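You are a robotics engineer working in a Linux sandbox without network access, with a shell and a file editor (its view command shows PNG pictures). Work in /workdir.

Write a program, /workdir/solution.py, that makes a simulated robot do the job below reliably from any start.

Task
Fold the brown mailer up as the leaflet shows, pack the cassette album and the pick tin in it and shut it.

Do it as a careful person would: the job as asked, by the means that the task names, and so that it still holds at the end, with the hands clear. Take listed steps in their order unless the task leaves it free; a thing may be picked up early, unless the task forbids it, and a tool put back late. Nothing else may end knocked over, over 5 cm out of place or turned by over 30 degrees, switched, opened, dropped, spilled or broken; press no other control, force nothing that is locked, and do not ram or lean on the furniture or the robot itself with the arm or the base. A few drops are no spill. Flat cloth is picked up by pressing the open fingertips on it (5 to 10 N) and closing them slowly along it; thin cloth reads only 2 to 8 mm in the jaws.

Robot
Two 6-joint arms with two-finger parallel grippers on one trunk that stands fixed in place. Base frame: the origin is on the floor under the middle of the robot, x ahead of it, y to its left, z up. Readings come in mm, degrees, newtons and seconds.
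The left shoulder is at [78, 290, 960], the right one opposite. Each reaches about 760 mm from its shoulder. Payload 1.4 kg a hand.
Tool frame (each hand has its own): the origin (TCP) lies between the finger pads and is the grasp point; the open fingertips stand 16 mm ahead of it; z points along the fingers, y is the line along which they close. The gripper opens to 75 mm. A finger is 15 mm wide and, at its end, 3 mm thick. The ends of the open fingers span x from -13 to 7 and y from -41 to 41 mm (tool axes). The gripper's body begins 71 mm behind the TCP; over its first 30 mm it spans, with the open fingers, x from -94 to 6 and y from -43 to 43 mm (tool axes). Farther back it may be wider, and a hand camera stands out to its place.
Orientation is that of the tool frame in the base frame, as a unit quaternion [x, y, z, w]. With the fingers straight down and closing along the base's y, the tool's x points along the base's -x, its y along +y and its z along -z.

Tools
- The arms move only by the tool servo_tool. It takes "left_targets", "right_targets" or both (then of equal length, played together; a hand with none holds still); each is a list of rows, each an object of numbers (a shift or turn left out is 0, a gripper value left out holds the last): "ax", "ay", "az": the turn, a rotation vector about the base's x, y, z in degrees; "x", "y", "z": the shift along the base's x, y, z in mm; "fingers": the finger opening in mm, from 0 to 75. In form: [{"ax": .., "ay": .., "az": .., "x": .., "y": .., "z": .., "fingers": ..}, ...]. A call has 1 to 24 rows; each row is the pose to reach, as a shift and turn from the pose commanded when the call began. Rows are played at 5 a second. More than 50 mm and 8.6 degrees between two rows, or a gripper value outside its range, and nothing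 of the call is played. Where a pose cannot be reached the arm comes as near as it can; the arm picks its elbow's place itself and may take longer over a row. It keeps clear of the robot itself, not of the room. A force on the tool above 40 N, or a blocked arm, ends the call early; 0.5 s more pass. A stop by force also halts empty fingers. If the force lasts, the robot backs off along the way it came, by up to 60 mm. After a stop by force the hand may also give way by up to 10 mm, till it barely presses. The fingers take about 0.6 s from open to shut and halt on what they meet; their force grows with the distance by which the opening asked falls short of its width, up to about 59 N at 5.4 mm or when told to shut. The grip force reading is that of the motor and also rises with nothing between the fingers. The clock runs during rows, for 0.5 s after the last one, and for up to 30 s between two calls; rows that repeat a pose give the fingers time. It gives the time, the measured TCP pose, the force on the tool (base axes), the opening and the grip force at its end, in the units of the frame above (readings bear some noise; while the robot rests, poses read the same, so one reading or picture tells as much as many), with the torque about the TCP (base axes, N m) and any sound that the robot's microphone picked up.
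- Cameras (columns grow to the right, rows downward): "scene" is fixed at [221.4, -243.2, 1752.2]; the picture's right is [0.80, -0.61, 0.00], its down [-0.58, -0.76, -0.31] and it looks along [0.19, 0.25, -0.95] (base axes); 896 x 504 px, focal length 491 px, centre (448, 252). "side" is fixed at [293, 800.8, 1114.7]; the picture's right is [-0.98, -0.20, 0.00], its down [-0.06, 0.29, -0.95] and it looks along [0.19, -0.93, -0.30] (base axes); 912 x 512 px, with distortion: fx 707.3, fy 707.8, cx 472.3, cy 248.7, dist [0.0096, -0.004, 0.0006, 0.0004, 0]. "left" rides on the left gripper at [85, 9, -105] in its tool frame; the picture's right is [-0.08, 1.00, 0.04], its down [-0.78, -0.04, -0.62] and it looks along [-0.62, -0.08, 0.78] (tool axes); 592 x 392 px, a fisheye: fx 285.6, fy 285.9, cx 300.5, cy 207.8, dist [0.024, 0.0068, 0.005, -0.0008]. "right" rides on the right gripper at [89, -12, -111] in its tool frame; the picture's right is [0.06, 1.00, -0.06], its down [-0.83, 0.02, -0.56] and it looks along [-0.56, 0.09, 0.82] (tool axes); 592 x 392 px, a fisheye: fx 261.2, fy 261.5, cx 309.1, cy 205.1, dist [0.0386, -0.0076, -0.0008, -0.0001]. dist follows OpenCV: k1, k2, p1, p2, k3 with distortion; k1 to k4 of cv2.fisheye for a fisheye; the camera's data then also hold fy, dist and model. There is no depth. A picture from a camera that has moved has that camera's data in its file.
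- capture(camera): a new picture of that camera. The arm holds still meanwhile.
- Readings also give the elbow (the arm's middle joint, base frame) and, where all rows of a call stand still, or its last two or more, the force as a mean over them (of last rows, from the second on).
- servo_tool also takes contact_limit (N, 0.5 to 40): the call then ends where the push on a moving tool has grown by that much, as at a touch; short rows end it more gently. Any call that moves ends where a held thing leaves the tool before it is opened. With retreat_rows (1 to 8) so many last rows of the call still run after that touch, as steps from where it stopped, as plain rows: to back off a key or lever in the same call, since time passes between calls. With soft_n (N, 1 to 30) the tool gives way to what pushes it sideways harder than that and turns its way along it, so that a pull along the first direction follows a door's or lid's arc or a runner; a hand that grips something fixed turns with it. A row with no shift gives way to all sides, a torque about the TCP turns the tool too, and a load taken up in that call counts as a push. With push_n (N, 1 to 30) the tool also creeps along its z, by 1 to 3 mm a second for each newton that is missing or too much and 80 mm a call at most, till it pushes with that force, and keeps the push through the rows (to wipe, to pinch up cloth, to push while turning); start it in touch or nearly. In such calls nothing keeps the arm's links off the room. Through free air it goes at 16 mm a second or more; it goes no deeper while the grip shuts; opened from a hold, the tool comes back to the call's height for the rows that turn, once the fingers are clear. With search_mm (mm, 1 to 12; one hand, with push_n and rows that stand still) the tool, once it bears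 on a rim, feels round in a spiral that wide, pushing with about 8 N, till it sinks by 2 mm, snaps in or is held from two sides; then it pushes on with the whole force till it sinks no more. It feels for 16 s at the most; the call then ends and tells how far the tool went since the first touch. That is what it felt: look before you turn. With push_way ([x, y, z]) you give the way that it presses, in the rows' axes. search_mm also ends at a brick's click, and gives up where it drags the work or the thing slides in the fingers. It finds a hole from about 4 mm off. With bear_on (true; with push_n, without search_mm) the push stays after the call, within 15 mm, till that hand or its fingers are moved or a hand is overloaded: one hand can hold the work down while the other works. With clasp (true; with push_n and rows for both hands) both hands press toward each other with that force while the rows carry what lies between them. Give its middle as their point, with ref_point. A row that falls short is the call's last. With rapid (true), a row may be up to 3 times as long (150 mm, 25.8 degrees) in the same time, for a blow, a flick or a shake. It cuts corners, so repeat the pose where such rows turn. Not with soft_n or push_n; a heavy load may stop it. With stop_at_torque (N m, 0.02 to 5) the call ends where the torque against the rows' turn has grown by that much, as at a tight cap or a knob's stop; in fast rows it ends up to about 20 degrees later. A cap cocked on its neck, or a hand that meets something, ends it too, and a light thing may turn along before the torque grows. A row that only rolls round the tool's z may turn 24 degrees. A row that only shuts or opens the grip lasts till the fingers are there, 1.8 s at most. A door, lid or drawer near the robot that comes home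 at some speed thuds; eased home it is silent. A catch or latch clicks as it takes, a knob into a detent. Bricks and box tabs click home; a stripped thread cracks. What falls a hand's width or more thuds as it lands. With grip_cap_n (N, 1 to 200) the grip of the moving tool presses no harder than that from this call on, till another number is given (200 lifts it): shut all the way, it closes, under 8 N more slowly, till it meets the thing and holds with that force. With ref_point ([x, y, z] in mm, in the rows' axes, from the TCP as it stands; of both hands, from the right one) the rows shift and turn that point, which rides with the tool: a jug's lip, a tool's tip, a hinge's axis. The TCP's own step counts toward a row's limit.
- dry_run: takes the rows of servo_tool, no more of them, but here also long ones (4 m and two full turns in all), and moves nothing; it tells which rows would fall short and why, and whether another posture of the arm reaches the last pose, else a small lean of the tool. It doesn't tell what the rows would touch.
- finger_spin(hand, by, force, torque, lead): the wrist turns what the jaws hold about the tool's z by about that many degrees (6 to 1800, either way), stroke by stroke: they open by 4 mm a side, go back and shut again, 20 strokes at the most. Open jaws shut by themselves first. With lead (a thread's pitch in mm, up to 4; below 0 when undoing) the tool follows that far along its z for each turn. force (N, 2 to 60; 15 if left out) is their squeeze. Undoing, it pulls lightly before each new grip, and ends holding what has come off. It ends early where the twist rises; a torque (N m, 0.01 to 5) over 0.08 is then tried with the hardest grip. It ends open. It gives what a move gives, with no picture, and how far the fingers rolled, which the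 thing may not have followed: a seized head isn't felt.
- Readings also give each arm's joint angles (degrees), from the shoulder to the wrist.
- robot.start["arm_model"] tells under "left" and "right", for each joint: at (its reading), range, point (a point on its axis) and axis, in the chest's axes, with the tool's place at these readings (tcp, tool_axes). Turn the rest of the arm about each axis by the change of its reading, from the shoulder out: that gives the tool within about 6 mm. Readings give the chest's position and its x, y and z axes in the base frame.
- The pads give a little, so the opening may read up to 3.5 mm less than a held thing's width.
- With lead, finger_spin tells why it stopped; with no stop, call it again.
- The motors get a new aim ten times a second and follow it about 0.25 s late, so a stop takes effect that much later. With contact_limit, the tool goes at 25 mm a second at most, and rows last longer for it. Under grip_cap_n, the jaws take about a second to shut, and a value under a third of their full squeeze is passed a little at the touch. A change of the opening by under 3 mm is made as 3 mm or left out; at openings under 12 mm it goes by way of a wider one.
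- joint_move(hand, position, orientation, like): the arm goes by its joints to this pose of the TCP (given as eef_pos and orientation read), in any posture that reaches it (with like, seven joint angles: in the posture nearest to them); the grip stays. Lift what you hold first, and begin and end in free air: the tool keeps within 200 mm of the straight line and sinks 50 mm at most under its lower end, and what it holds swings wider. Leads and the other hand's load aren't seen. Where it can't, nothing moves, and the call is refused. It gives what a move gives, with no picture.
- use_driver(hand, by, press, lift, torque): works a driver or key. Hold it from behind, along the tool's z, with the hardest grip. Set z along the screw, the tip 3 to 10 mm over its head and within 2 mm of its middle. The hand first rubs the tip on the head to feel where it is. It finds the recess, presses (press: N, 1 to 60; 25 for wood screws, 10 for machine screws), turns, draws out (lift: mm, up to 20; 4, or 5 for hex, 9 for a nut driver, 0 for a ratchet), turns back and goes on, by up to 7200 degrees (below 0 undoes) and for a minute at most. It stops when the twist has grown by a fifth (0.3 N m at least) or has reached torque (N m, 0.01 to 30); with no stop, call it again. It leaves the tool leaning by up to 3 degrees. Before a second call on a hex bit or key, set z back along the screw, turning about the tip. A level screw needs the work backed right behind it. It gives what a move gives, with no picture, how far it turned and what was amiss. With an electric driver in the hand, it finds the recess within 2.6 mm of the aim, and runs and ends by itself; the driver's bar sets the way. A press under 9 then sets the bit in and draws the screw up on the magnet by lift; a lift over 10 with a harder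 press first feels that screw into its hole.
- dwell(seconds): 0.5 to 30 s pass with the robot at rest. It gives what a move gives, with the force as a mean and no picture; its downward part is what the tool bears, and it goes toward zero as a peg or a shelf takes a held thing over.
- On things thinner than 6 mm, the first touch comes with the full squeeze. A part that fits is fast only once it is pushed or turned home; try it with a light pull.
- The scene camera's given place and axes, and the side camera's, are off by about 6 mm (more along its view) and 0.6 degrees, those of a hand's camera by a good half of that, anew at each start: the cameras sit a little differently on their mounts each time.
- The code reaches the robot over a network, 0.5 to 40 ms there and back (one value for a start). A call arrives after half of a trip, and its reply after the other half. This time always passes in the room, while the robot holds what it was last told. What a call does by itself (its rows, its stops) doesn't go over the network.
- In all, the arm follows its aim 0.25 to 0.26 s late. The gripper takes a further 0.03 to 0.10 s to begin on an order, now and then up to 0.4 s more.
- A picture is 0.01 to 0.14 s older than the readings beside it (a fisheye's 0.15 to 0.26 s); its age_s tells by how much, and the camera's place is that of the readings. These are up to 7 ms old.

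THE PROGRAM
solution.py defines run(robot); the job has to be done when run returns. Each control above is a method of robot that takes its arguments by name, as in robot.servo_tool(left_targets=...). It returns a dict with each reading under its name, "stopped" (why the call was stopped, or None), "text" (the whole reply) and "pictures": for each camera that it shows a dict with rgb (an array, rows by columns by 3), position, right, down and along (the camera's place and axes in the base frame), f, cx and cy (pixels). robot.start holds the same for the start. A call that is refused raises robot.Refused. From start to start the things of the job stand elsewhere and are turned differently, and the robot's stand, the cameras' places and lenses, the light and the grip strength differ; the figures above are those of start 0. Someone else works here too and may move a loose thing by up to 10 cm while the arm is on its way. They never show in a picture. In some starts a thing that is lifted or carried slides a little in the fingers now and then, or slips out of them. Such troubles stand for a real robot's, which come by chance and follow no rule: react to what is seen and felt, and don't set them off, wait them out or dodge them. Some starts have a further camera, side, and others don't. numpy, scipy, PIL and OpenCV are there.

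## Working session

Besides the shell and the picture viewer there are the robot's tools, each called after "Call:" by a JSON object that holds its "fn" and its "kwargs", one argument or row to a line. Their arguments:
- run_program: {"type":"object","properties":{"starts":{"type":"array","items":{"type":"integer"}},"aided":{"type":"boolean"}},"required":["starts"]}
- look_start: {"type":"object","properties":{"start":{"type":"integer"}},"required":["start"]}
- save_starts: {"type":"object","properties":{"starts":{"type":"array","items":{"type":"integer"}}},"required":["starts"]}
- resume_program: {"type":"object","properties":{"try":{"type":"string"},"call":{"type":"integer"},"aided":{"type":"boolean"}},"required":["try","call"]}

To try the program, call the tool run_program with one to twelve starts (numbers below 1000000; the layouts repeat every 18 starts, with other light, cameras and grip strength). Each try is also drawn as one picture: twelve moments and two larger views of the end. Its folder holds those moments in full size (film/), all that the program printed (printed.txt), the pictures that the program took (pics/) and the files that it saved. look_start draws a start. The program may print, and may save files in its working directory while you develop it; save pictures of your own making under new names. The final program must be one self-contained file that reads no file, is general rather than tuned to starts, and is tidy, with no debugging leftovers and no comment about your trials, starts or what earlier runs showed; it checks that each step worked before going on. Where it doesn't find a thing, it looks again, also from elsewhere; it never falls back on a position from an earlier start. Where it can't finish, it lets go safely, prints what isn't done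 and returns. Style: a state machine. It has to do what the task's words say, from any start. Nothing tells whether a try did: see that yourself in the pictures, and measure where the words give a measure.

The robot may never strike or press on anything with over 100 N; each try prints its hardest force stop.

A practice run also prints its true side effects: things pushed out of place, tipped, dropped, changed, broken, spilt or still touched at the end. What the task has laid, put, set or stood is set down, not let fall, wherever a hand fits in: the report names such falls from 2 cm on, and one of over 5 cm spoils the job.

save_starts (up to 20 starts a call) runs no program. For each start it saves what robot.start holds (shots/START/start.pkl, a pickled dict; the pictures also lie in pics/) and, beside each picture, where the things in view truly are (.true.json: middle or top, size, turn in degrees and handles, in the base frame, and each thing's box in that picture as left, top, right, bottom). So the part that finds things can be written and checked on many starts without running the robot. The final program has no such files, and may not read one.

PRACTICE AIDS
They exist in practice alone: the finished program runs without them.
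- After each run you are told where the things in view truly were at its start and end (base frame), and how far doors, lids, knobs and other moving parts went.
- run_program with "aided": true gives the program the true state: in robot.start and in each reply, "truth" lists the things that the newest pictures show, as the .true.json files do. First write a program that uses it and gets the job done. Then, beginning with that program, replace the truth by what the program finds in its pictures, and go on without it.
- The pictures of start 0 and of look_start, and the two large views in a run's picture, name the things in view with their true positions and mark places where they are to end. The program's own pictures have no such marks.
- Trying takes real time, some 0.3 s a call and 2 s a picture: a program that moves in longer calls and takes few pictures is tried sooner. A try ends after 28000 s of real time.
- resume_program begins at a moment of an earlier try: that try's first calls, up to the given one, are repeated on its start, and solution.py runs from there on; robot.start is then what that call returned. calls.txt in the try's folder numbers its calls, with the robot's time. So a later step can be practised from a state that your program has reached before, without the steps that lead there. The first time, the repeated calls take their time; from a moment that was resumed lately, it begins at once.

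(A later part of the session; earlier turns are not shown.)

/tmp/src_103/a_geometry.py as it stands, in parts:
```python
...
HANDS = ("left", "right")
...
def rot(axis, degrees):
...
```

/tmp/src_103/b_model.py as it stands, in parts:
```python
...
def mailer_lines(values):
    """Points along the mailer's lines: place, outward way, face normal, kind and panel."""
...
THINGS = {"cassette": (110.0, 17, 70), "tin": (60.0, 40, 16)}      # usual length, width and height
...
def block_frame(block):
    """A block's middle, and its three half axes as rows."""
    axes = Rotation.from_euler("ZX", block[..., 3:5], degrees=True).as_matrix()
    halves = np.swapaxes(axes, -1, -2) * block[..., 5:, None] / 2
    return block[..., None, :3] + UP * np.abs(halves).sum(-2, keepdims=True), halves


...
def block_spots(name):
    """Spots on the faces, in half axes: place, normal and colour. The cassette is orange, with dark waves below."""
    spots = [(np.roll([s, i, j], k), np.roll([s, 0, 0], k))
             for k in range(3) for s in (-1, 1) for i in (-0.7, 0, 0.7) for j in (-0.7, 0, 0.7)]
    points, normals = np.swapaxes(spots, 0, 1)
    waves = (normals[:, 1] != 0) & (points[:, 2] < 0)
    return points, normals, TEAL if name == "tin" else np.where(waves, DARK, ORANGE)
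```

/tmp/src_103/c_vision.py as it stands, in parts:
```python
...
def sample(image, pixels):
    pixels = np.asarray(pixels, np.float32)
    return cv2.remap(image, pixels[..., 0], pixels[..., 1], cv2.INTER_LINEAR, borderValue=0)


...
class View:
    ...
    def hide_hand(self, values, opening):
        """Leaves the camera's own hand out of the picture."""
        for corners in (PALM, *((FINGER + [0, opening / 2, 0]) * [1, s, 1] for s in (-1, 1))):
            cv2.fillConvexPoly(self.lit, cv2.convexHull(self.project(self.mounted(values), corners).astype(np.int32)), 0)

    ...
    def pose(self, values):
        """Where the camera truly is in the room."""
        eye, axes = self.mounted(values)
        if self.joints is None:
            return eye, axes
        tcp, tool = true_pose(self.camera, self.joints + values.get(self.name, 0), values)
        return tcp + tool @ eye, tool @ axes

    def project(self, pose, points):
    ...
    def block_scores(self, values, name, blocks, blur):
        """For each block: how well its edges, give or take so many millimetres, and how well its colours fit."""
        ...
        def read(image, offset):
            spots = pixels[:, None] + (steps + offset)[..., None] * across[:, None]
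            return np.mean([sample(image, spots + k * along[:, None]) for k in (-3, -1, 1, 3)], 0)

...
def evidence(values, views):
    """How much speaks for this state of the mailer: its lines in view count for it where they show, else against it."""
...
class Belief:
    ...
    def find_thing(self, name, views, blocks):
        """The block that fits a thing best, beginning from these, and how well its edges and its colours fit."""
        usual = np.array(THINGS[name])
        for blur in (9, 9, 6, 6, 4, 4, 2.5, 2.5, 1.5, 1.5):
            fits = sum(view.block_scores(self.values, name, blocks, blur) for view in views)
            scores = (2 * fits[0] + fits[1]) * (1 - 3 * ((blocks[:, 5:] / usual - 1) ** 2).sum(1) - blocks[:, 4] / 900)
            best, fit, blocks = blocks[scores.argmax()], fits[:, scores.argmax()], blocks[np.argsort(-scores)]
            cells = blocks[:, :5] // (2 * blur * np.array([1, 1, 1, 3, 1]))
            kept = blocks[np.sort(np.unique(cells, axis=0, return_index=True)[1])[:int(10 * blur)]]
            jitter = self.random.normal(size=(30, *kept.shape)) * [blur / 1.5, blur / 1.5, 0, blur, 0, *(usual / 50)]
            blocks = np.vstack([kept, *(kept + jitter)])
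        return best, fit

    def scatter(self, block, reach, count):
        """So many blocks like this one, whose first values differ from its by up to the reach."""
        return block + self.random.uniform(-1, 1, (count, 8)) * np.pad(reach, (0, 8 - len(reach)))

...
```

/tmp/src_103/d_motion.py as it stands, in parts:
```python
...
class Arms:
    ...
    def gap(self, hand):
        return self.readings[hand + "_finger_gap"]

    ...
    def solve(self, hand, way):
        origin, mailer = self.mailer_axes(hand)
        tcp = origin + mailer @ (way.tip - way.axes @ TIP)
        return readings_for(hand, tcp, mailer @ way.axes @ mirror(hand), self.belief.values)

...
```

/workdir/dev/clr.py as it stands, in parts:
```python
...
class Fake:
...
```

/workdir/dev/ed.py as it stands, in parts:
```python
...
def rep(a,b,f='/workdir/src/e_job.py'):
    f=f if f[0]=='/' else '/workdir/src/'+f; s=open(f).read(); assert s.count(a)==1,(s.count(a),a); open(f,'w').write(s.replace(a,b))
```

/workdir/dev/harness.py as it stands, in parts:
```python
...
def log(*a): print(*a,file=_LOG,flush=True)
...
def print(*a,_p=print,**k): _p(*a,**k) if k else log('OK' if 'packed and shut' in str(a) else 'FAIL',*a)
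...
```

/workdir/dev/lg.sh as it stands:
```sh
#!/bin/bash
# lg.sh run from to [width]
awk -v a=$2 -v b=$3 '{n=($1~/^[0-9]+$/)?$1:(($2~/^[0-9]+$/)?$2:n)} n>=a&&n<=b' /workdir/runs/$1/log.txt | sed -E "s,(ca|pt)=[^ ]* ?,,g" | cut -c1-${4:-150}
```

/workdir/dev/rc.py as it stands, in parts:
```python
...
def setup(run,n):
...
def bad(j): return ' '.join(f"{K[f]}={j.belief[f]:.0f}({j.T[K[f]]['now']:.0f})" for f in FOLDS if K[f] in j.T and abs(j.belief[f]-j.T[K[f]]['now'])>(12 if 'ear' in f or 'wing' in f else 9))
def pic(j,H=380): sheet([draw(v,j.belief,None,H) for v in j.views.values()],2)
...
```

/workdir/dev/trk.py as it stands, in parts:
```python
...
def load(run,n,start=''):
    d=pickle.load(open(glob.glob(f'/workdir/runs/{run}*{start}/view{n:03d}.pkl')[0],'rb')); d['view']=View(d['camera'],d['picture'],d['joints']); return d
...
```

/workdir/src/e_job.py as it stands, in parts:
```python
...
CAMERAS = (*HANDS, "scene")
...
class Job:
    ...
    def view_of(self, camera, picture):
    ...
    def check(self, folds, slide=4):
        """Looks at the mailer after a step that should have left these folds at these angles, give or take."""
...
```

```bash
cd /workdir && cat dev/th.py | head -40; python3 - <<'P'
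from dev.rc import *
j,f,s=setup('103_start46',361); print(f)
print(j.check(f,s),bad(j), j.belief['place'])
V=list(j.views.values())
def ev(l,t,V=V): return evidence({**j.belief.values,'lid':np.array([l*1.]),'tuck':np.array([t*1.])},V)
print('lid  ',*[f'{t:5d}' for t in (-6,0,20,45,90)])
for l in list(range(36,62,2))+[70,80,86,88,90,92]:
    print(f'{l:4d} ',*[f'{ev(l,t):5.0f}' for t in (-6,0,20,45,90)], [round(ev(l,-6 if l<65 else 90,[v])) for v in V])
pic(j)
P
```

```text
import os; os.environ['OPENBLAS_NUM_THREADS']='1'
from dev.ds import *
cv2.setNumThreads(1)
KK={'cassette':'ca','tin':'pt'}
def bel(run,n):
    cp=pickle.load(open(f'{run}/cp{n:03d}.pkl','rb')); B=Belief(); B.values,B.cov=cp[2]; return B,cp[0]['gauge']
def rep1(tag,name,b,fit,t,g,dt):
    e=b[:2]-t['centre'][:2]-g[:2]; ey=(b[3]-t['yaw']+90)%180-90; bad=np.abs(e).max()>6 or abs(ey)>6 or (b[4]>0)!=(t['tilt']>45)
    return f"{'*' if bad else ' '} {tag} {name[:3]} e{e} {ey:.0f} roll{b[4]:.0f} ds{(b[5:]-t['size']).round()} fit{fit[0]:.2f},{fit[1]:.2f} {dt:.0f}s"
def drawb(v,B,name,b,H=260):
    px=v.project(v.pose(B.values),block_points(name,b)); im=v.lens['rgb'][...,::-1].copy()
    for p in px: cv2.circle(im,tuple(int(c) for c in np.clip(p,-9,2000)),1,(255,0,255),-1)
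    return cv2.resize(im,(int(im.shape[1]*H/im.shape[0]),H),interpolation=cv2.INTER_AREA)
def survey(run,name,ns=(2,3,4,6,7),show=0):
    B,g=bel(run,19); ds=[ld(run,n) for n in ns]; t=time.time(); b,fit=B.find_thing(name,[d['view'] for d in ds],np.vstack([B.scatter([470,0,B['table'],0,r,*THINGS[name]],(240,600,0,180),20000) for r in(0,90)]))
    if show: sheet([drawb(d['view'],B,name,b) for d in ds],3)
    return rep1(run.split('/')[-1],name,b,fit,ds[-1]['truth'][KK[name]],g,time.time()-t)
def at(run,n,name,show=0,packed=False):
    B,g=bel(run,n); ds=[ld(run,k) for k in(n-2,n-1,n)]; T=ds[-1]['truth'][KK[name]]; t=time.time(); V=[d['view'] for d in ds]
    V=[V[0] if name=='cassette' else V[1]]; b0=np.array([*(T['centre'][:2]+g[:2]+B.random.normal(size=2)*4),B['table']+packed*(3+17*(name=='tin')),T['yaw']+3,90*(T['tilt']>45),*THINGS[name]])
    b,fit=B.find_thing(name,V,B.scatter(b0,(15,15,0,180 if packed else 15),1000)); a=B.random.uniform(0,360); b1=b0+[70*cos(a),70*sin(a),0,0,0,0,0,0]
    b2,f2=B.find_thing(name,V,B.scatter(b1,(15,15,0,15),1000)); ex=f" | {np.hypot(*(b2-b1)[:2]):.0f} {np.hypot(*(b2-b0)[:2]):.0f} {f2[0]:.2f} {f2[1]:.2f}"
    if show: sheet([drawb(v,B,name,b,330) for v in V],2)
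    return rep1(run.split('/')[-1]+f' {n}'+' P'*packed,name,b,fit,T,g,time.time()-t)+ex
if __name__=='__main__':
    for run in RUNS:
        if sys.argv[1]=='s':
            for name in THINGS: print(survey(run,name),flush=True)
        else:
            for n,st,last in checks(run):
                if st.startswith(('PACK','SET_A')): print(at(run,n,st.split()[1],0,last and 'PACK' in st),flush=True)
{'lid': (90, 4), 'tuck': (89, 3)}
40.80987117153167 L=89(48) T=89(-6) [428.5 -18.5   0.4]
lid      -6     0    20    45    90
  36     22    20    22    24    17 [11, 5, 5]
  38     19    18    28    19    18 [11, 6, 2]
  40     19    18    32    14    16 [11, 6, 1]
  42     19    23    33    14    20 [12, 6, 1]
  44     27    34    33    21    24 [13, 10, 4]
  46     43    47    35    27    32 [18, 16, 9]
  48     47    43    34    24    33 [19, 17, 12]
  50     41    38    27    18    29 [17, 12, 12]
  52     33    30    20     9    25 [15, 8, 10]
  54     27    23    17     6    22 [15, 3, 9]
  56     22    18    18     6    22 [15, 2, 5]
  58     18    15    17     4    21 [15, 3, 0]
  60     15    14    16     0    19 [15, 3, -3]
  70     12    10     6    -6    20 [12, 2, 7]
  80      7     6     1    -4    28 [14, 3, 11]
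  86      6     5     4     7    36 [14, 11, 11]
  88      7     6     9    11    39 [16, 12, 11]
  90      9     9     8    11    38 [15, 12, 10]
  92      8     8     6     9    37 [15, 11, 11]
```

View /workdir/v/a.png

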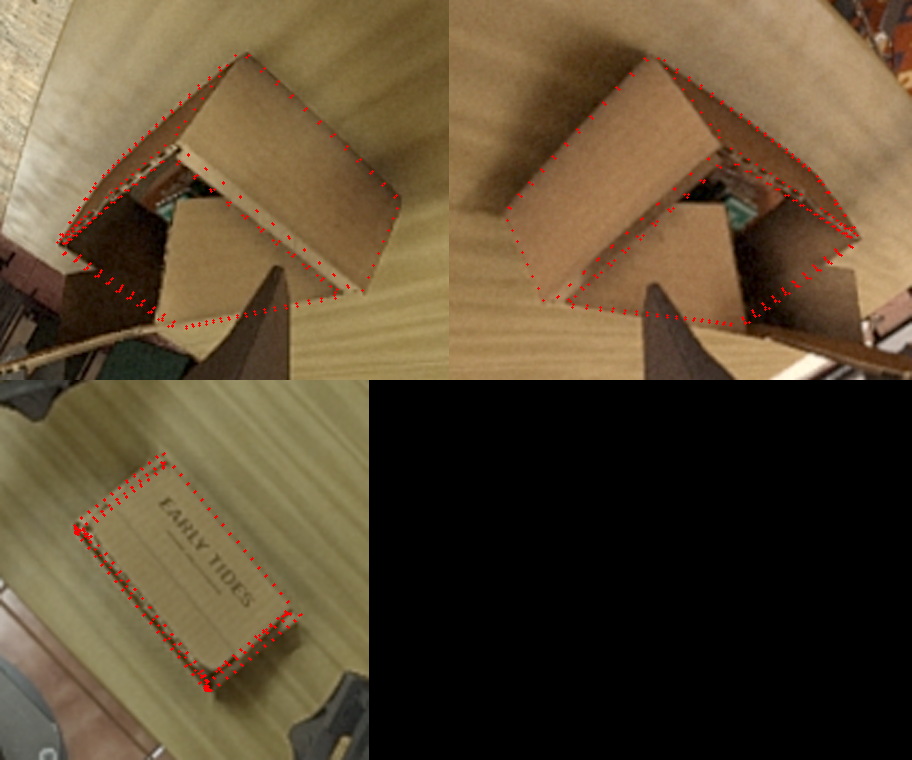

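```bash
cd /workdir && for d in runs/09[36]_* runs/103_*; do n=$(grep -E '^[0-9]+ shut_lid' $d/log.txt | head -1 | cut -d' ' -f1); [ -z "$n" ] && continue; echo "$(basename $d | cut -c1-3,9-) $(grep -E "^$((n-2)) (SEE|VIS)" $d/log.txt | cut -d'|' -f1 | cut -d' ' -f3- | cut -c1-26) | $(grep -E "^$((n-1)) travel" $d/log.txt | sed -E 's/.* (e\([^)]*\)) F\([^)]*\)/\1/; s/bm=[^ ]*//') | $(grep -E '^[0-9]+ shut_lid' $d/log.txt | head -2| sed -E 's/.* (e\([^)]*\) F\([^)]*\))/\1/; s/(bm|ca|pt|B|F|[lr][a-z][a-z])=[^ ]* ?//g' | tr '\n' ';' | tr -s ' ')"; done
python3 - <<'P'
from dev.rc import *
for d in sorted(glob.glob('runs/09[36]_*')+glob.glob('runs/103_*')):
    fs=sorted(glob.glob(d+'/pre*.pkl'))
    if not fs: continue
    run,n=d.split('/')[-1],int(fs[-1][-7:-4])
    j,f,s=setup(run,n)
    if j.T['L']['now']<20: continue
    v=j.post; a,b,h=v['size']; 
    P=np.array([(u*b,w*a,h+2) for u in np.linspace(-.75,.75,12) for w in np.linspace(-.75,.75,18)])@rot('z',v['place'][2]).T+[*v['place'][:2],v['table'][0]]
    out=[]
    for c in CAMERAS:
        V=j.views[c]; px=V.project(V.pose(v),P)[None]
        own=np.ones_like(V.lit); V.lit=own
        if c in HANDS: V.hide_hand(v,j.arms.gap(c))
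        L=sample(V.colour[...,0],px)[0][sample(V.lit,px)[0]>.99]
        out.append(np.diff(np.percentile(L,[15,85]))[0])
    print(run,n,round(j.T['L']['now']),np.round(out,2).tolist())
P
```

```text
093t10 92 e(-2 2 0)   | e(-1 2 1)   | e(3 -4 -1) F(2 0 6) L=10 T=138;e(-3 -3 -3) F(-3 1 7) L=77 T=135;
093t14 85 e(3 3 0)   | e(-1 2 -3)   | e(5 -4 4) F(0 0 4) L=8 T=135;e(-5 -1 -7) F(-1 -1 3) L=78 T=132;
093t17 78 e(3 0 0)   | e(-2 2 0)   | e(3 -3 3) F(0 0 4) L=9 T=136;e(-5 0 -9) F(0 -1 2) L=79 T=132;
093t4 78 e(3 -1 -1) T:58/49  | e(0 0 -1)  L=0 T=50 | e(1 -2 1) F(1 1 6) L=12 T=135;e(-3 -1 -5) F(-2 0 5) L=78 T=132;
093t5 75 e(-1 -1 0)   | e(0 0 2)   | e(1 -1 -1) F(2 0 5) L=10 T=138;e(0 1 -3) F(1 -1 3) L=73 T=145;
093t8 91 e(0 -3 0) T:59/50  | e(-3 2 -3)  L=0 T=51 | e(7 -3 2) F(-1 2 3) L=7 T=136;e(-5 0 -7) F(-1 0 4) L=79 T=138;
096t18 93 e(5 -1 1)   | e(0 0 0)   | e(4 -3 0) F(1 0 5) L=10 T=138;e(-3 0 -5) F(-2 1 5) L=78 T=135;
096t20 70 e(6 0 -1)   | e(-6 3 -5)   | e(6 -2 4) F(1 0 4) L=7 T=135;e(-4 1 -7) F(-1 0 3) L=79 T=134;
096t21 75 e(-3 -2 -1)   | e(0 3 -2)   | e(5 -4 6) F(2 0 5) L=9 T=132;e(-5 -1 -4) F(-1 0 3) L=76 T=134;
096t25 82 e(7 -2 0)   | e(-2 2 -3)   | e(4 -4 3) F(1 0 5) L=8 T=137;e(-5 -1 -6) F(-1 -1 3) L=76 ;
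096t27 83 e(4 -3 0)   | e(1 4 1)   | e(2 -5 1) F(2 0 6) L=11 T=137;e(-5 -3 -7) F(-1 0 3) L=77 T=133;
096t29 71 e(0 -4 -1) T:58/50 llw: | e(0 0 1)   | e(3 -3 -1) F(1 0 5) L=9 T=138;e(-4 -1 -7) F(-1 0 4) L=78 T=136;
096t30 97 e(6 1 1)   | e(2 -1 3)   | e(0 -2 18) F(-4 5 27) L=13 T=2;e(27 -6 74) F(-2 1 4) L=33;
096t33 47 e(2 -1 0)   | e(-1 2 -3)   | e(0 -3 2) F(1 1 5) L=12 T=135;e(-5 -1 -7) F(-1 0 3) L=79 T=133;
096t34 74 e(2 1 -1)   | e(2 2 -1)   | e(-1 -1 1) F(2 0 6) L=12 T=136;e(-7 2 -8) F(0 0 2) L=79 T=132;
103t37 50 e(5 1 0)   | e(0 2 1)   | e(5 -2 1) F(0 1 3) L=8 T=139;e(-5 0 -9) F(0 -1 3) L=78 T=138;
103t38 71 e(5 -3 0)   | e(1 5 -2)   | e(1 -5 3) F(1 1 6) L=12 T=133;e(-4 -1 -6) F(-1 0 4) L=78 T=128 ;
103t40 67 e(1 -2 -1)   | e(0 2 1)   | e(6 -3 -1) F(1 0 5) L=9 T=143;e(-2 0 -8) F(1 -1 3) L=78 T=140;
103t44 71 e(1 -3 0)   | e(-2 1 0)   | e(4 -4 4) F(0 1 4) L=7 T=136;e(-4 -1 -7) F(-1 0 4) L=79 T=137;
103t45 65 e(6 0 0)   | e(0 4 0)   | e(5 -4 0) F(1 0 4) L=7 T=142;e(-5 -2 -6) F(0 0 3) L=76 T=143;
103t46 48 e(-1 0 0) T:64/50  | e(-1 5 -5)  pt=[435,-15,765]178/0 L=-2 T=46 | e(14 1 5) F(1 1 8) L=-3 T=41;e(10 -3 15) F(-3 0 9) L=58;
103t49 56 e(2 0 0)   | e(-1 5 -1)   | e(2 -6 4) F(0 1 5) L=8 T=137;e(-6 -4 -4) F(0 -1 2) L=77 T=135;
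103t53 62 e(4 -2 0)   | e(-1 1 -3)   | e(6 -1 3) F(0 1 3) L=7 T=139;e(-6 1 -8) F(-1 0 3) L=79 T=138;
093_start10 514 92 [0.16, 0.16, 0.08]
093_start14 397 91 [0.19, 0.15, 0.12]
093_start17 381 91 [0.19, 0.15, 0.09]
093_start4 378 91 [0.16, 0.16, 0.09]
093_start5 419 88 [0.14, 0.16, 0.11]
093_start8 437 91 [0.15, 0.13, 0.06]
096_start18 379 91 [0.17, 0.16, 0.07]
096_start20 407 91 [0.19, 0.17, 0.09]
096_start21 370 92 [0.18, 0.18, 0.07]
096_start25 357 91 [0.15, 0.13, 0.06]
096_start27 358 91 [0.18, 0.13, 0.08]
096_start29 358 91 [0.19, 0.15, 0.12]
096_start33 356 92 [0.16, 0.16, 0.41]
096_start34 383 92 [0.2, 0.14, 0.12]
103_start37 391 91 [0.18, 0.14, 0.1]
103_start38 390 91 [0.19, 0.15, 0.09]
103_start40 499 91 [0.13, 0.13, 0.06]
103_start44 458 92 [0.17, 0.13, 0.07]
103_start45 400 86 [0.17, 0.15, 0.09]
103_start46 361 48 [1.83, 1.79, 0.1]
103_start49 391 90 [0.15, 0.13, 0.09]
103_start53 411 91 [0.17, 0.14, 0.1]
```

```bash
cd /workdir && dev/lg.sh 103_start45 362 402 170; tail -1 runs/103_start45/log.txt; tail -1 runs/093_start5/log.txt
```

```text
363 let_go r(-58 80 78) g32 e(2 0 0) F(0 0 -1)  
364 travel r(2 200 111) g60 e(2 0 1) F(-2 0 0)  
367 SEE 65 e(6 0 0)  |  |  1s
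368 travel l(59 4 220) g46 e(0 4 0) F(0 0 0)  
369 shut_lid l(31 -4 139) g27 e(5 -4 0) F(1 0 4)  bm=[402,-3,744]-92/0 B=91 L=7 T=142
370 shut_lid l(-29 -2 67) g28 e(-5 -2 -6) F(0 0 3)  bm=[396,-1,744]-91/0 rlw=89 llw=89 L=76 T=143
371 shut_lid l(-40 -2 75) g66 e(10 -2 -1) F(0 0 3)  bm=[400,-3,744]-91/0 L=77 T=100
372 press_home l(-49 0 58) g66 e(3 0 -1) F(0 1 10)  bm=[394,0,744]-91/0 L=91 T=88
373 press_home l(-48 -1 66) g66 e(3 -1 -1) F(0 -1 -2)  
374 unpin l(-43 -3 127) g66 e(5 -2 2) F(-1 1 -1)  
375 travel l(0 198 108) g60 e(0 -2 -2) F(0 0 1)  
377 THING tin (391 12 762 -90 0 64 39 16) fit 0.33 0.00 e(-5 12 89) tilt 0
380 SEE 48 e(4 0 0)  | L:87 T:87 |  4s
380 STATE PRESS_LID left t=802
381 travel l(-50 2 83) g66 e(-1 2 0) F(0 0 1)  
382 press_home l(-54 1 57) g66 e(-2 1 -2) F(-4 5 17)  bm=[398,-5,744]-91/0 L=92
383 press_home l(-50 -3 68) g66 e(2 -3 2) F(0 -1 -2)  bm=[399,-6,744]-91/0 L=86 T=93
384 unpin l(-44 -7 131) g66 e(6 -4 3) F(0 -1 -1)  
385 travel l(3 199 109) g60 e(3 -1 -1) F(-2 0 0)  
387 THING tin (359 -58 762 93 0 63 41 16) fit 0.36 0.00 e(-43 -52 -87) tilt 0
390 SEE 59 e(5 0 1)  | L:87 T:87 |  3s
390 STATE PRESS_LID left t=826
391 travel l(-52 -1 83) g66 e(-3 -1 0) F(0 0 1)  
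392 press_home l(-55 5 57) g66 e(-4 5 -2) F(-5 4 16)  bm=[402,-8,744]-91/0 L=92 T=88
393 press_home l(-48 -1 69) g66 e(4 -1 2) F(0 1 -1)  bm=[404,-10,744]-91/0 L=86 T=93
394 unpin l(-42 -4 133) g66 e(6 -3 4) F(1 0 -2)  
395 travel l(4 202 111) g60 e(4 2 1) F(-1 0 0)  
397 THING tin (363 -60 762 92 0 64 40 17) fit 0.36 0.00 e(-43 -50 -89) tilt 0
400 SEE 60 e(5 0 1)  | L:86 T:88 |  4s
400 STATE DONE t=848
401 travel l(-125 426 187) g75 e(-2 -2 -1) F(-1 0 -1)  
402 travel r(-123 411 189) g75 e(-2 -1 1) F(-1 0 0)  
OK The mailer is folded, packed and shut.
END bm=[404,-10,744]-91/0 lfe=90 rfe=90 row=90 rwt=80 low=90 riw=99 lwt=80 liw=99 F=89 rbe=90 lbe=90 B=91 rlw=89 llw=89 L=86 T=93 rt=[487,283,502]-80/0
END bm=[404,-10,744]-91/0 ca=[416,-7,754]91/90 pt=[406,-10,771]1/0 lfe=90 rfe=90 row=90 rwt=80 low=90 riw=99 lwt=80 liw=99 F=89 rbe=90 lbe=90 B=91 rlw=89 llw=89 L=86 T=93 rt=[487,283,502]-80/0
END bm=[404,0,747]-93/0 ca=[425,1,758]87/90 pt=[413,1,775]-3/0 riw=85 rbe=90 rwt=94 row=90 rlw=89 rfe=90 B=91 liw=99 L=88 lwt=80 F=89 lfe=90 low=90 lbe=90 llw=89 T=92 l=[744,-56,878]-91/0
```

```bash
cd /workdir && for d in runs/09[3-9]_* runs/10*; do grep -qE 'press_home' $d/log.txt || continue; echo "$(basename $d | cut -c1-3,9-14) $(grep -E -A2 '^[0-9]+ press_home' $d/log.txt | grep -E 'press_home|unpin|travel' | sed -E 's/^[0-9]+ (unpin|travel).*F\([^)]*\)//; s/.* (e\([^)]*\) F\([^)]*\))/\1/; s/(bm|ca|pt|B|F|[lr][a-z][a-z])=[^ ]* ?//g' | tr '\n' ';' | tr -s ' ')"; done | cut -c1-260
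```

```text
093t10 e(-2 2 -4) F(-2 2 20) L=91 T=88;e(1 -1 -3) F(1 0 -2) L=92; ; ;
093t14 e(-1 2 -3) F(0 1 16) L=91 T=89;e(2 -2 1) F(0 1 0) ; ; ;
093t17 e(-2 4 -3) F(-2 3 20) L=91 T=88;e(4 -1 1) F(-1 0 -1) ; ; ;
093t4 e(-4 4 -3) F(-2 2 21) L=91 T=88;e(4 0 0) F(0 1 -1) ; ; ;
093t5 e(0 5 -3) F(-3 4 22) L=91 T=88;e(2 1 -1) F(1 -1 -1) L=88 T=92; ; ;
093t8 e(-2 3 -3) F(0 2 17) L=91 T=88;e(4 -1 -1) F(0 0 -1) ; ; ;
094t5 e(-6 6 -5) F(-4 3 23) L=92 T=88;e(2 -1 2) F(0 0 -1) L=87 T=92; ; ;
096t18 e(3 1 -1) F(-1 2 12) L=91 T=88;e(4 0 -2) F(0 0 -1) ; ; ;
096t20 e(1 3 -1) F(-2 3 13) L=91 T=88;e(5 -1 1) F(1 -1 -1) ; ; ;
096t21 e(1 -1 2) F(1 -1 4) L=89 T=91;e(3 -2 4) F(0 0 -1) ; ; ;e(0 3 -1) F(-5 5 17) L=92 T=88;e(5 -3 3) F(1 -1 -1) ; ; ;
096t25 e(0 1 0) F(0 0 7) L=91 T=88;e(2 -1 2) F(0 0 0) ; ; ;
096t27 e(1 -1 -1) F(0 0 9) L=91 T=88;e(2 -4 -2) F(0 0 -2) ; ; ;
096t29 e(1 0 -1) F(-1 2 11) L=91 T=88;e(4 -1 -1) F(0 0 -1) ; ; ;
096t30 e(-6 3 -3) F(0 3 6) L=31;e(2 2 -1) F(-1 0 -1) L=18; L=16; ;
096t33 e(3 2 0) F(-2 5 17) L=92 T=88;e(4 -1 -1) F(0 0 0) ; ; ;
096t34 e(-4 4 -1) F(-4 6 20) L=92 T=88;e(1 -1 1) F(1 -2 -1) ; ; ;
102t31 e(2 0 -1) F(-1 1 8) L=91 T=88;e(3 0 -1) F(0 -1 -1) ; ; ;
103t37 e(0 2 -1) F(-1 2 9) L=91 T=88;e(2 -2 -1) F(2 -1 -1) ; ; ;
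103t38 e(-1 1 -1) F(-2 3 13) L=91 T=88;e(3 -2 1) F(1 -1 -1) ; ; ;
103t40 e(1 0 -1) F(-2 3 13) L=91 T=88;e(4 -1 -3) F(0 0 -1) L=89 T=90; L=88 T=91; ;e(-6 6 -1) F(-6 7 22) L=92 T=88;e(4 -2 2) F(0 0 -1) L=91 T=89; ; ;
103t44 e(0 1 0) F(0 1 10) L=91 T=88;e(3 -2 2) F(0 -1 0) ; ; ;e(-7 7 0) F(-3 3 12) L=92;e(4 0 2) F(1 -2 -2) ; ; ;
103t45 e(3 0 -1) F(0 1 10) L=91 T=88;e(3 -1 -1) F(0 -1 -2) ; ; ;e(-2 1 -2) F(-4 5 17) L=92;e(2 -3 2) F(0 -1 -2) L=86 T=93; ; ;e(-4 5 -2) F(-5 4 16) L=92 T=88;e(4 -1 2) F(0 1 -1) L=86 T=93; ; ;
103t46 e(12 -6 6) F(2 -1 5) L=82 T=-37;e(14 -7 9) F(1 -1 2) L=75 T=-26; L=48 T=-6; ;
103t49 e(2 -1 0) F(2 -1 4) L=90 T=89;e(4 -2 1) F(0 0 -1) ; ; ;
103t53 e(-1 3 0) F(0 1 10) L=91 T=89;e(4 -1 2) F(0 0 -1) ; ; ;
```

```bash
cd /workdir && cat > dev/rt.py <<'P'
"""re-runs recorded thing searches"""
from dev.rc import *
KK={'cassette':'ca','tin':'pt'}
def views(run,ns):
    run='/workdir/runs/'+run; j=Job(Fake()); B=j.belief
    n=max(int(f[-7:-4]) for f in glob.glob(run+'/cp*.pkl') if int(f[-7:-4])<=ns[-1])
    cp=pickle.load(open(f'{run}/cp{n:03d}.pkl','rb')); B.values,B.cov=cp[2]; j.g=cp[0]['gauge']; V=[]
    for k in ns:
        d=pickle.load(open(f'{run}/view{k:03d}.pkl','rb')); A=d['arms']; j.arms.joints=lambda h:A[h][0]; j.arms.gap=lambda h:A[h][1]
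        V.append(j.view_of(d['camera'],d['picture']))
    j.T=d['truth']; return j,V
def trueblock(j,name):
    T=j.T[KK[name]]; return np.array([*(T['centre'][:2]+j.g[:2]),j.belief['table'],T['yaw'],90*(T['tilt']>45),*T['size']])
P
python3 - <<'P'
from dev.rt import *
np.set_printoptions(precision=2)
j,V=views('103_start50',(310,311,312,315,316,317)); B=j.belief; print(j.T['ca'])
for half in(0,180):
    b,fit=B.find_thing('cassette',V,B.scatter(trueblock(j,'cassette')+[0,0,0,half,0,0,0,0],(5,5,0,5),300)); print(b,fit)
    print(np.array([v.block_scores(B.values,'cassette',b[None],1.5)[:,0] for v in V]).T)
w=np.array([405,94,748,-1,0,121,16,59.])
print(np.array([v.block_scores(B.values,'cassette',w[None],1.5)[:,0] for v in V]).T)
ims=[cv2.resize(np.clip(np.moveaxis(v.paint,0,-1)[...,::-1]*255,0,255).astype(np.uint8),(592,392)) for v in V[3:]]
cv2.imwrite('v/a.png',np.hstack(ims))
P
```

```text
{'name': 'cassette album', 'centre': [391.0, 190.0, 755.0], 'size': [106.0, 16.0, 73.0], 'yaw': -65.0, 'tilt': 90, 'foot_top_z': [746.0, 763.0], 'n': 317}
[393.21 189.67 744.53 -64.97  90.   104.26  15.96  71.11] [2.03 1.07]
[[ 0.42  0.02  0.49  0.43  0.23  0.44]
 [ 0.27  0.21 -0.06  0.49  0.2  -0.05]]
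[393.61 189.64 744.53 115.29  90.   106.52  16.26  72.18] [2.04 0.24]
[[ 0.44  0.01  0.49  0.45  0.22  0.44]
 [ 0.    0.15 -0.05  0.15  0.05 -0.06]]
[[ 0.32  0.36  0.2   0.26  0.3   0.2 ]
 [ 0.11  0.45  0.28 -0.01  0.25  0.22]]
```

View /workdir/v/a.png

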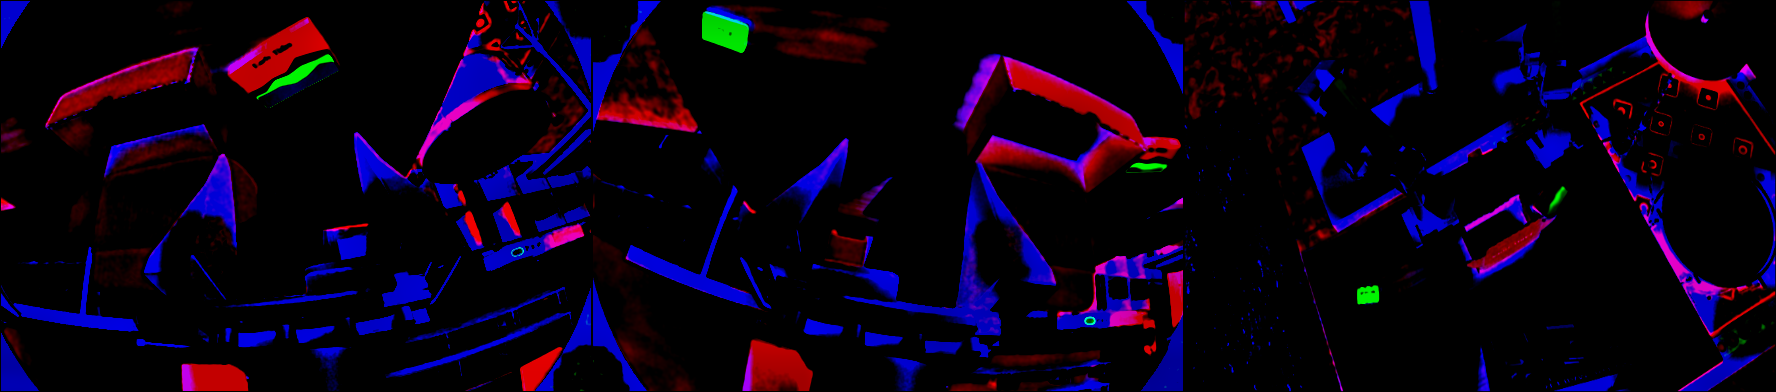

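```bash
cd /workdir && cat dev/ed.py; python3 - <<'P'
from dev.ed import *
rep('''        usual = np.array(THINGS[name])
        for blur''','''        usual, lines = np.array(THINGS[name]), mailer_lines(self.values)[0]
        walls = KDTree(lines[np.abs(lines[:, 2] - self["table"] - self["size"][2]) < 8, :2])
        for blur''','c_vision.py')
rep('''            best, fit, blocks = blocks[scores.argmax()]''','''            scores[walls.query(blocks[:, :2])[0] < 17] = -np.inf
            best, fit, blocks = blocks[scores.argmax()]''','c_vision.py')
P
sed -n 1,22p src/a_geometry.py
```

```text
import re
def sub(name,new,f='/workdir/src/e_job.py'):
    """replace (or delete, or append) a method"""
    f=f if f[0]=='/' else '/workdir/src/'+f; s=open(f).read()
    m=re.search(r'    def '+name+r'\(.*?(?=\n    def |\n    # ---|\n\n[A-Za-z#]|\Z)',s,re.S)
    if not m: s=s.rstrip('\n')+'\n\n'+new.strip('\n')+'\n'
    elif new: s=s[:m.start()]+new.strip('\n')+'\n'+s[m.end():]
    else: s=s[:m.start()]+s[m.end()+1:]
    open(f,'w').write(s)
def rep(a,b,f='/workdir/src/e_job.py'):
    f=f if f[0]=='/' else '/workdir/src/'+f; s=open(f).read(); assert s.count(a)==1,(s.count(a),a); open(f,'w').write(s.replace(a,b))
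import re
from collections import Counter
from enum import Enum
from functools import cached_property, partial

import cv2
import numpy as np
from scipy.ndimage import median_filter
from scipy.spatial.distance import cdist
from scipy.spatial.transform import Rotation

HANDS = ("left", "right")
SIDE = {"left": 1, "right": -1}
OTHER = {"left": "right", "right": "left"}
UP = np.array([0.0, 0.0, 1.0])


class Failed(Exception):
    """A step did not have the effect that it should have."""


# ---------------------------------------------------------------- geometry
```

```bash
cd /workdir && sed -i 's/^from scipy.spatial.distance import cdist/from scipy.spatial import KDTree\nfrom scipy.spatial.distance import cdist/' src/a_geometry.py && cat >> dev/rt.py <<'P'
def searches(pat):
    for d in sorted(glob.glob(f'/workdir/runs/{pat}*')):
        L=open(d+'/log.txt').read().split('\n'); st=''
        for l in L:
            w=l.split()
            if len(w)>2 and w[1]=='STATE': st=w[2]
            if len(w)>2 and w[1]=='THING' and st=='FIND_THINGS':
                ns=[int(f[-7:-4]) for f in sorted(glob.glob(d+'/view*.pkl')) if int(f[-7:-4])<=int(w[0])][-6:]
                yield d.split('/')[-1],ns,w[2]
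P
python3 - <<'P'
from dev.rt import *
np.set_printoptions(precision=2)
S=[s for p in('09[36]','103') for s in searches(p) if s[2]=='cassette']
pts,nor,col=block_spots('cassette')
for run,ns,name in S:
    j,V=views(run,ns); B=j.belief
    best=max((B.find_thing(name,V,B.scatter(trueblock(j,name)+[0,0,0,half,0,0,0,0],(5,5,0,5),100)) for half in(0,180)),key=lambda r:r[1].sum())
    b=best[0]; mid,hal=block_frame(b); out=''
    for v in V[3:] if b[1]>0 else V[3:]:
        pose=v.pose(B.values); eye=np.linalg.solve(hal.T,pose[0]-mid[0]); s=np.sign(eye[1])
        small=median_filter(v.colour[4::8,4::8],(13,13,1)); g=cv2.resize(small,v.lit.shape[::-1])
        def c(z): 
            px=v.project(pose,mid+np.array([(x,s,z) for x in np.linspace(-.7,.7,7)])@hal)[None]; return np.median(sample(v.colour,px)[0],0),np.median(sample(g,px)[0],0)
        if v.camera==('right' if b[1]>0 else 'left'): continue
        G=c(0)[1]
        out+=f' | g{G[1]:.1f},{G[2]:.1f} '+' '.join(f'{c(z)[0][0]-G[0]:.1f},{c(z)[0][1]:.1f},{c(z)[0][2]:.1f}' for z in(.3,-.5,-.8))
    print(run[:3]+run[9:],ns[-1],int(b[4]),best[1],out)
P
```

```text
Traceback (most recent call last):
  File "<stdin>", line 6, in <module>
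  File "/workdir/dev/rt.py", line 7, in views
    cp=pickle.load(open(f'{run}/cp{n:03d}.pkl','rb')); B.values,B.cov=cp[2]; j.g=cp[0]['gauge']; V=[]
                                                                                 ~~~~~^^^^^^^^^
KeyError: 'gauge'
```

```bash
cd /workdir && sed -i "s/cp\[0\]\['gauge'\]/cp[0].get('gauge',np.zeros(3))/" dev/rt.py
python3 - <<'P'
from dev.rt import *
np.set_printoptions(precision=2)
S=[s for p in('09[36]','103') for s in searches(p) if s[2]=='cassette']
for run,ns,name in S:
    j,V=views(run,ns); B=j.belief
    best=max((B.find_thing(name,V,B.scatter(trueblock(j,name)+[0,0,0,half,0,0,0,0],(5,5,0,5),100)) for half in(0,180)),key=lambda r:r[1].sum())
    b=best[0]; mid,hal=block_frame(b); out=''
    for v in V[3:]:
        pose=v.pose(B.values); eye=np.linalg.solve(hal.T,pose[0]-mid[0]); s=np.sign(eye[1])
        small=median_filter(v.colour[4::8,4::8],(13,13,1)); g=cv2.resize(small,v.lit.shape[::-1])
        def c(z): 
            px=v.project(pose,mid+np.array([(x,s,z) for x in np.linspace(-.7,.7,7)])@hal)[None]; return np.median(sample(v.colour,px)[0],0),np.median(sample(g,px)[0],0)
        if v.camera==('right' if b[1]>0 else 'left'): continue
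        G=c(0)[1]
        out+=f' | g{G[1]:.1f},{G[2]:.1f} '+' '.join(f'{c(z)[0][0]-G[0]:.1f},{c(z)[0][1]:.1f},{c(z)[0][2]:.1f}' for z in(.3,-.7))
    print(run[:3]+run[9:],ns[-1],int(b[4]),best[1],out.replace('0.','.'))
P
```

```text
09310 27 0 [1.75 2.53]  | g.5,-.9 -1.0,1.8,-.9 -1.3,.6,.0 | g.4,-.8 -.5,1.0,-.8 -.7,.7,-.7
09310 364 0 [2.03 2.52]  | g.5,-.9 -.9,1.6,-.9 -1.5,.6,.0 | g.4,-.8 -.6,1.1,-.8 -.8,.7,-.7
09314 27 0 [1.49 2.05]  | g.8,-.5 -.9,1.4,-1.5 -1.1,.3,-.2 | g.5,-.3 -.6,.6,-.6 -.5,.6,-.5
09317 27 0 [1.82 3.61]  | g.5,-1.9 -.6,1.3,-1.3 -1.0,.5,-.1 | g.3,-2.2 -.1,.8,-1.5 -.3,.5,-1.3
0934 27 0 [1.82 3.56]  | g.5,-.9 -.9,1.4,-1.4 -1.3,.4,-.1 | g.4,-.8 -.4,.9,-1.2 -.4,.6,-.9
0935 27 0 [1.86 3.17]  | g.4,-1.5 -.7,1.2,-1.6 -1.0,.5,-.4 | g.6,-1.3 -.5,1.1,-1.4 -.6,.8,-1.1
0938 27 0 [1.75 3.77]  | g.5,-.8 -.8,1.4,-1.6 -1.2,.4,-.2 | g.5,-.8 -.8,1.3,-1.6 -1.0,.8,-.8
09618 27 0 [2.04 2.91]  | g.9,-.5 -.8,1.5,-.8 -1.4,.4,.1 | g.7,-.6 -.5,.8,-1.2 -.6,.7,-.8
09619 27 0 [2.36 3.11]  | g.5,-1.1 -1.0,1.6,-2.5 -1.3,.6,-.4 | g.5,-.7 -.1,.4,-.4 -.4,.7,-.8
09620 27 0 [1.82 2.27]  | g1.3,-.5 -.8,1.7,-1.5 -1.3,.7,-.4 | g.9,-.4 -.8,1.2,-1.3 -.8,.9,-.9
09621 27 0 [1.79 3.  ]  | g.4,-1.1 -.8,1.3,-1.3 -1.1,.1,-.3 | g.5,-.7 -.5,1.1,-1.0 -.7,.9,-.9
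09624 27 0 [1.96 2.54]  | g.7,-.7 -.7,1.3,-1.5 -1.1,.4,-.1 | g.5,-.5 -.3,.7,-1.0 -.5,.5,-.7
09625 27 0 [1.78 2.78]  | g1.1,-.6 -.8,1.5,-1.0 -1.2,.5,-.2 | g1.0,-.7 -.6,1.0,-1.3 -.9,.9,-.9
09627 27 0 [1.95 3.58]  | g.4,-1.1 -.8,1.6,-1.4 -1.1,.6,-.4 | g.3,-.8 -.5,1.1,-1.3 -.5,.7,-1.0
09629 27 0 [1.32 2.69]  | g1.0,-1.4 -1.0,1.7,-2.0 -1.2,.5,-.7 | g.8,-.9 -.9,1.3,-1.6 -.9,1.1,-1.4
09630 27 0 [1.45 2.68]  | g.4,-1.1 -.6,1.6,-1.2 -1.0,.1,-.1 | g.5,-.7 -.3,1.1,-.7 -.3,.9,-.7
09631 27 0 [2.03 3.02]  | g.6,-.8 -1.0,1.5,-1.4 -1.3,.6,-.0 | g.6,-.8 -.5,.9,-1.2 -.7,.7,-.9
09633 27 0 [1.79 3.34]  | g.4,-1.3 -1.0,1.3,-2.2 -1.2,.4,-.3 | g.3,-1.1 -.8,.8,-1.2 -.9,.4,-.7
09634 27 0 [2.24 2.72]  | g.5,-.6 -.9,1.3,-.9 -1.2,.5,-.3 | g.3,-.5 .2,.3,-.5 .2,.3,-.5
10337 27 0 [2.13 4.28]  | g.7,-.4 -.5,1.5,-1.3 -.9,.4,-.2 | g.6,-.5 -.6,1.0,-1.3 -.9,.7,-.8
10338 27 0 [1.41 2.33]  | g.9,-.9 -.7,1.6,-.7 -1.2,.2,.1 | g.7,-1.2 -1.0,1.4,-1.3 -1.3,.5,-.4
10340 27 0 [1.74 2.9 ]  | g.9,-1.1 -.9,1.6,-1.5 -1.3,.4,-.1 | g.8,-.9 -.5,1.0,-1.1 -.7,.8,-.8
10340 306 0 [1.53 2.85]  | g.9,-1.1 -.6,1.4,-1.5 -1.5,.3,-.3 | g.8,-.8 -1.4,.4,-.4 -1.2,.3,-.4
10340 336 90 [1.71 1.36]  | g.8,-1.0 -.9,.5,-.5 .1,-.6,.4 | g.8,-.8 -.4,1.0,-1.0 -.7,-.5,.3
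10340 367 90 [1.79 1.87]  | g.9,-1.1 -.3,1.1,-1.2 -.8,-.6,.4 | g.8,-.9 -.4,1.1,-1.1 -.7,-.5,.3
10340 392 90 [1.59 1.13]  | g.9,-1.1 -.4,1.2,-1.4 -.8,-.6,.4 | g.8,-.8 -.3,1.0,-1.0 -.6,-.4,.3
10341 27 0 [2.08 3.07]  | g.7,-1.4 -.6,1.4,-1.3 -.9,.4,-.0 | g.8,-1.3 -.5,1.2,-1.3 -.8,.8,-.8
10342 27 0 [2.27 4.65]  | g.5,-1.0 -.9,1.6,-1.9 -1.4,.3,.0 | g.5,-.9 -.8,1.2,-1.4 -1.0,.5,-.4
10342 326 0 [2.53 4.7 ]  | g.5,-.9 -.9,1.5,-1.7 -1.4,.4,-.1 | g.5,-.9 -.8,1.3,-1.6 -1.1,.7,-.6
10342 357 90 [2.32 2.98]  | g.5,-1.0 -.2,1.1,-1.6 -.6,-.6,.4 | g.5,-.9 -.2,1.0,-1.3 -.6,-.3,.5
10344 27 0 [2.23 4.17]  | g.5,-.7 -.6,1.3,-1.0 -1.1,.1,.0 | g.7,-.7 -.7,1.2,-1.2 -1.0,.8,-.7
10345 27 0 [2.06 2.41]  | g.7,-.7 -.7,1.3,-1.2 -1.0,.5,-.1 | g.5,-.8 -.3,.7,-1.4 -.4,.5,-1.0
10346 27 0 [1.81 2.36]  | g.4,-.8 -.8,1.5,-1.2 -1.2,.4,-.1 | g.1,-.6 -.4,.6,-.9 -.5,.3,-.7
10348 27 0 [1.24 2.72]  | g.6,-1.4 -.4,1.5,-1.7 -.9,.2,-.1 | g.4,-.9 .2,.8,-1.0 .2,.8,-1.0
10349 27 0 [1.78 2.3 ]  | g.6,-.5 -.7,1.2,-1.1 -1.1,.3,.2 | g.7,-.5 -.1,.9,-.9 -.2,.9,-.8
10350 27 0 [1.6 3.4]  | g.5,-1.3 -.7,1.6,-2.3 -1.0,.4,-.2 | g.3,-.8 -.5,.9,-1.4 -1.0,.6,-1.0
10350 317 90 [2.07 1.05]  | g.5,-1.3 -.2,1.2,-2.0 -.3,-.8,.7 | g.3,-.7 .0,.5,-.5 .1,-.2,.1
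10350 342 90 [1.84 0.99]  | g.5,-1.3 -.0,1.1,-2.0 -.3,-.8,.7 | g.3,-.7 .3,.4,-.4 .3,-.2,.1
10353 27 0 [1.97 3.46]  | g.5,-.9 -.8,1.4,-2.1 -1.2,.3,-.0 | g.6,-.4 -.6,1.2,-.9 -.9,.8,-.4
```

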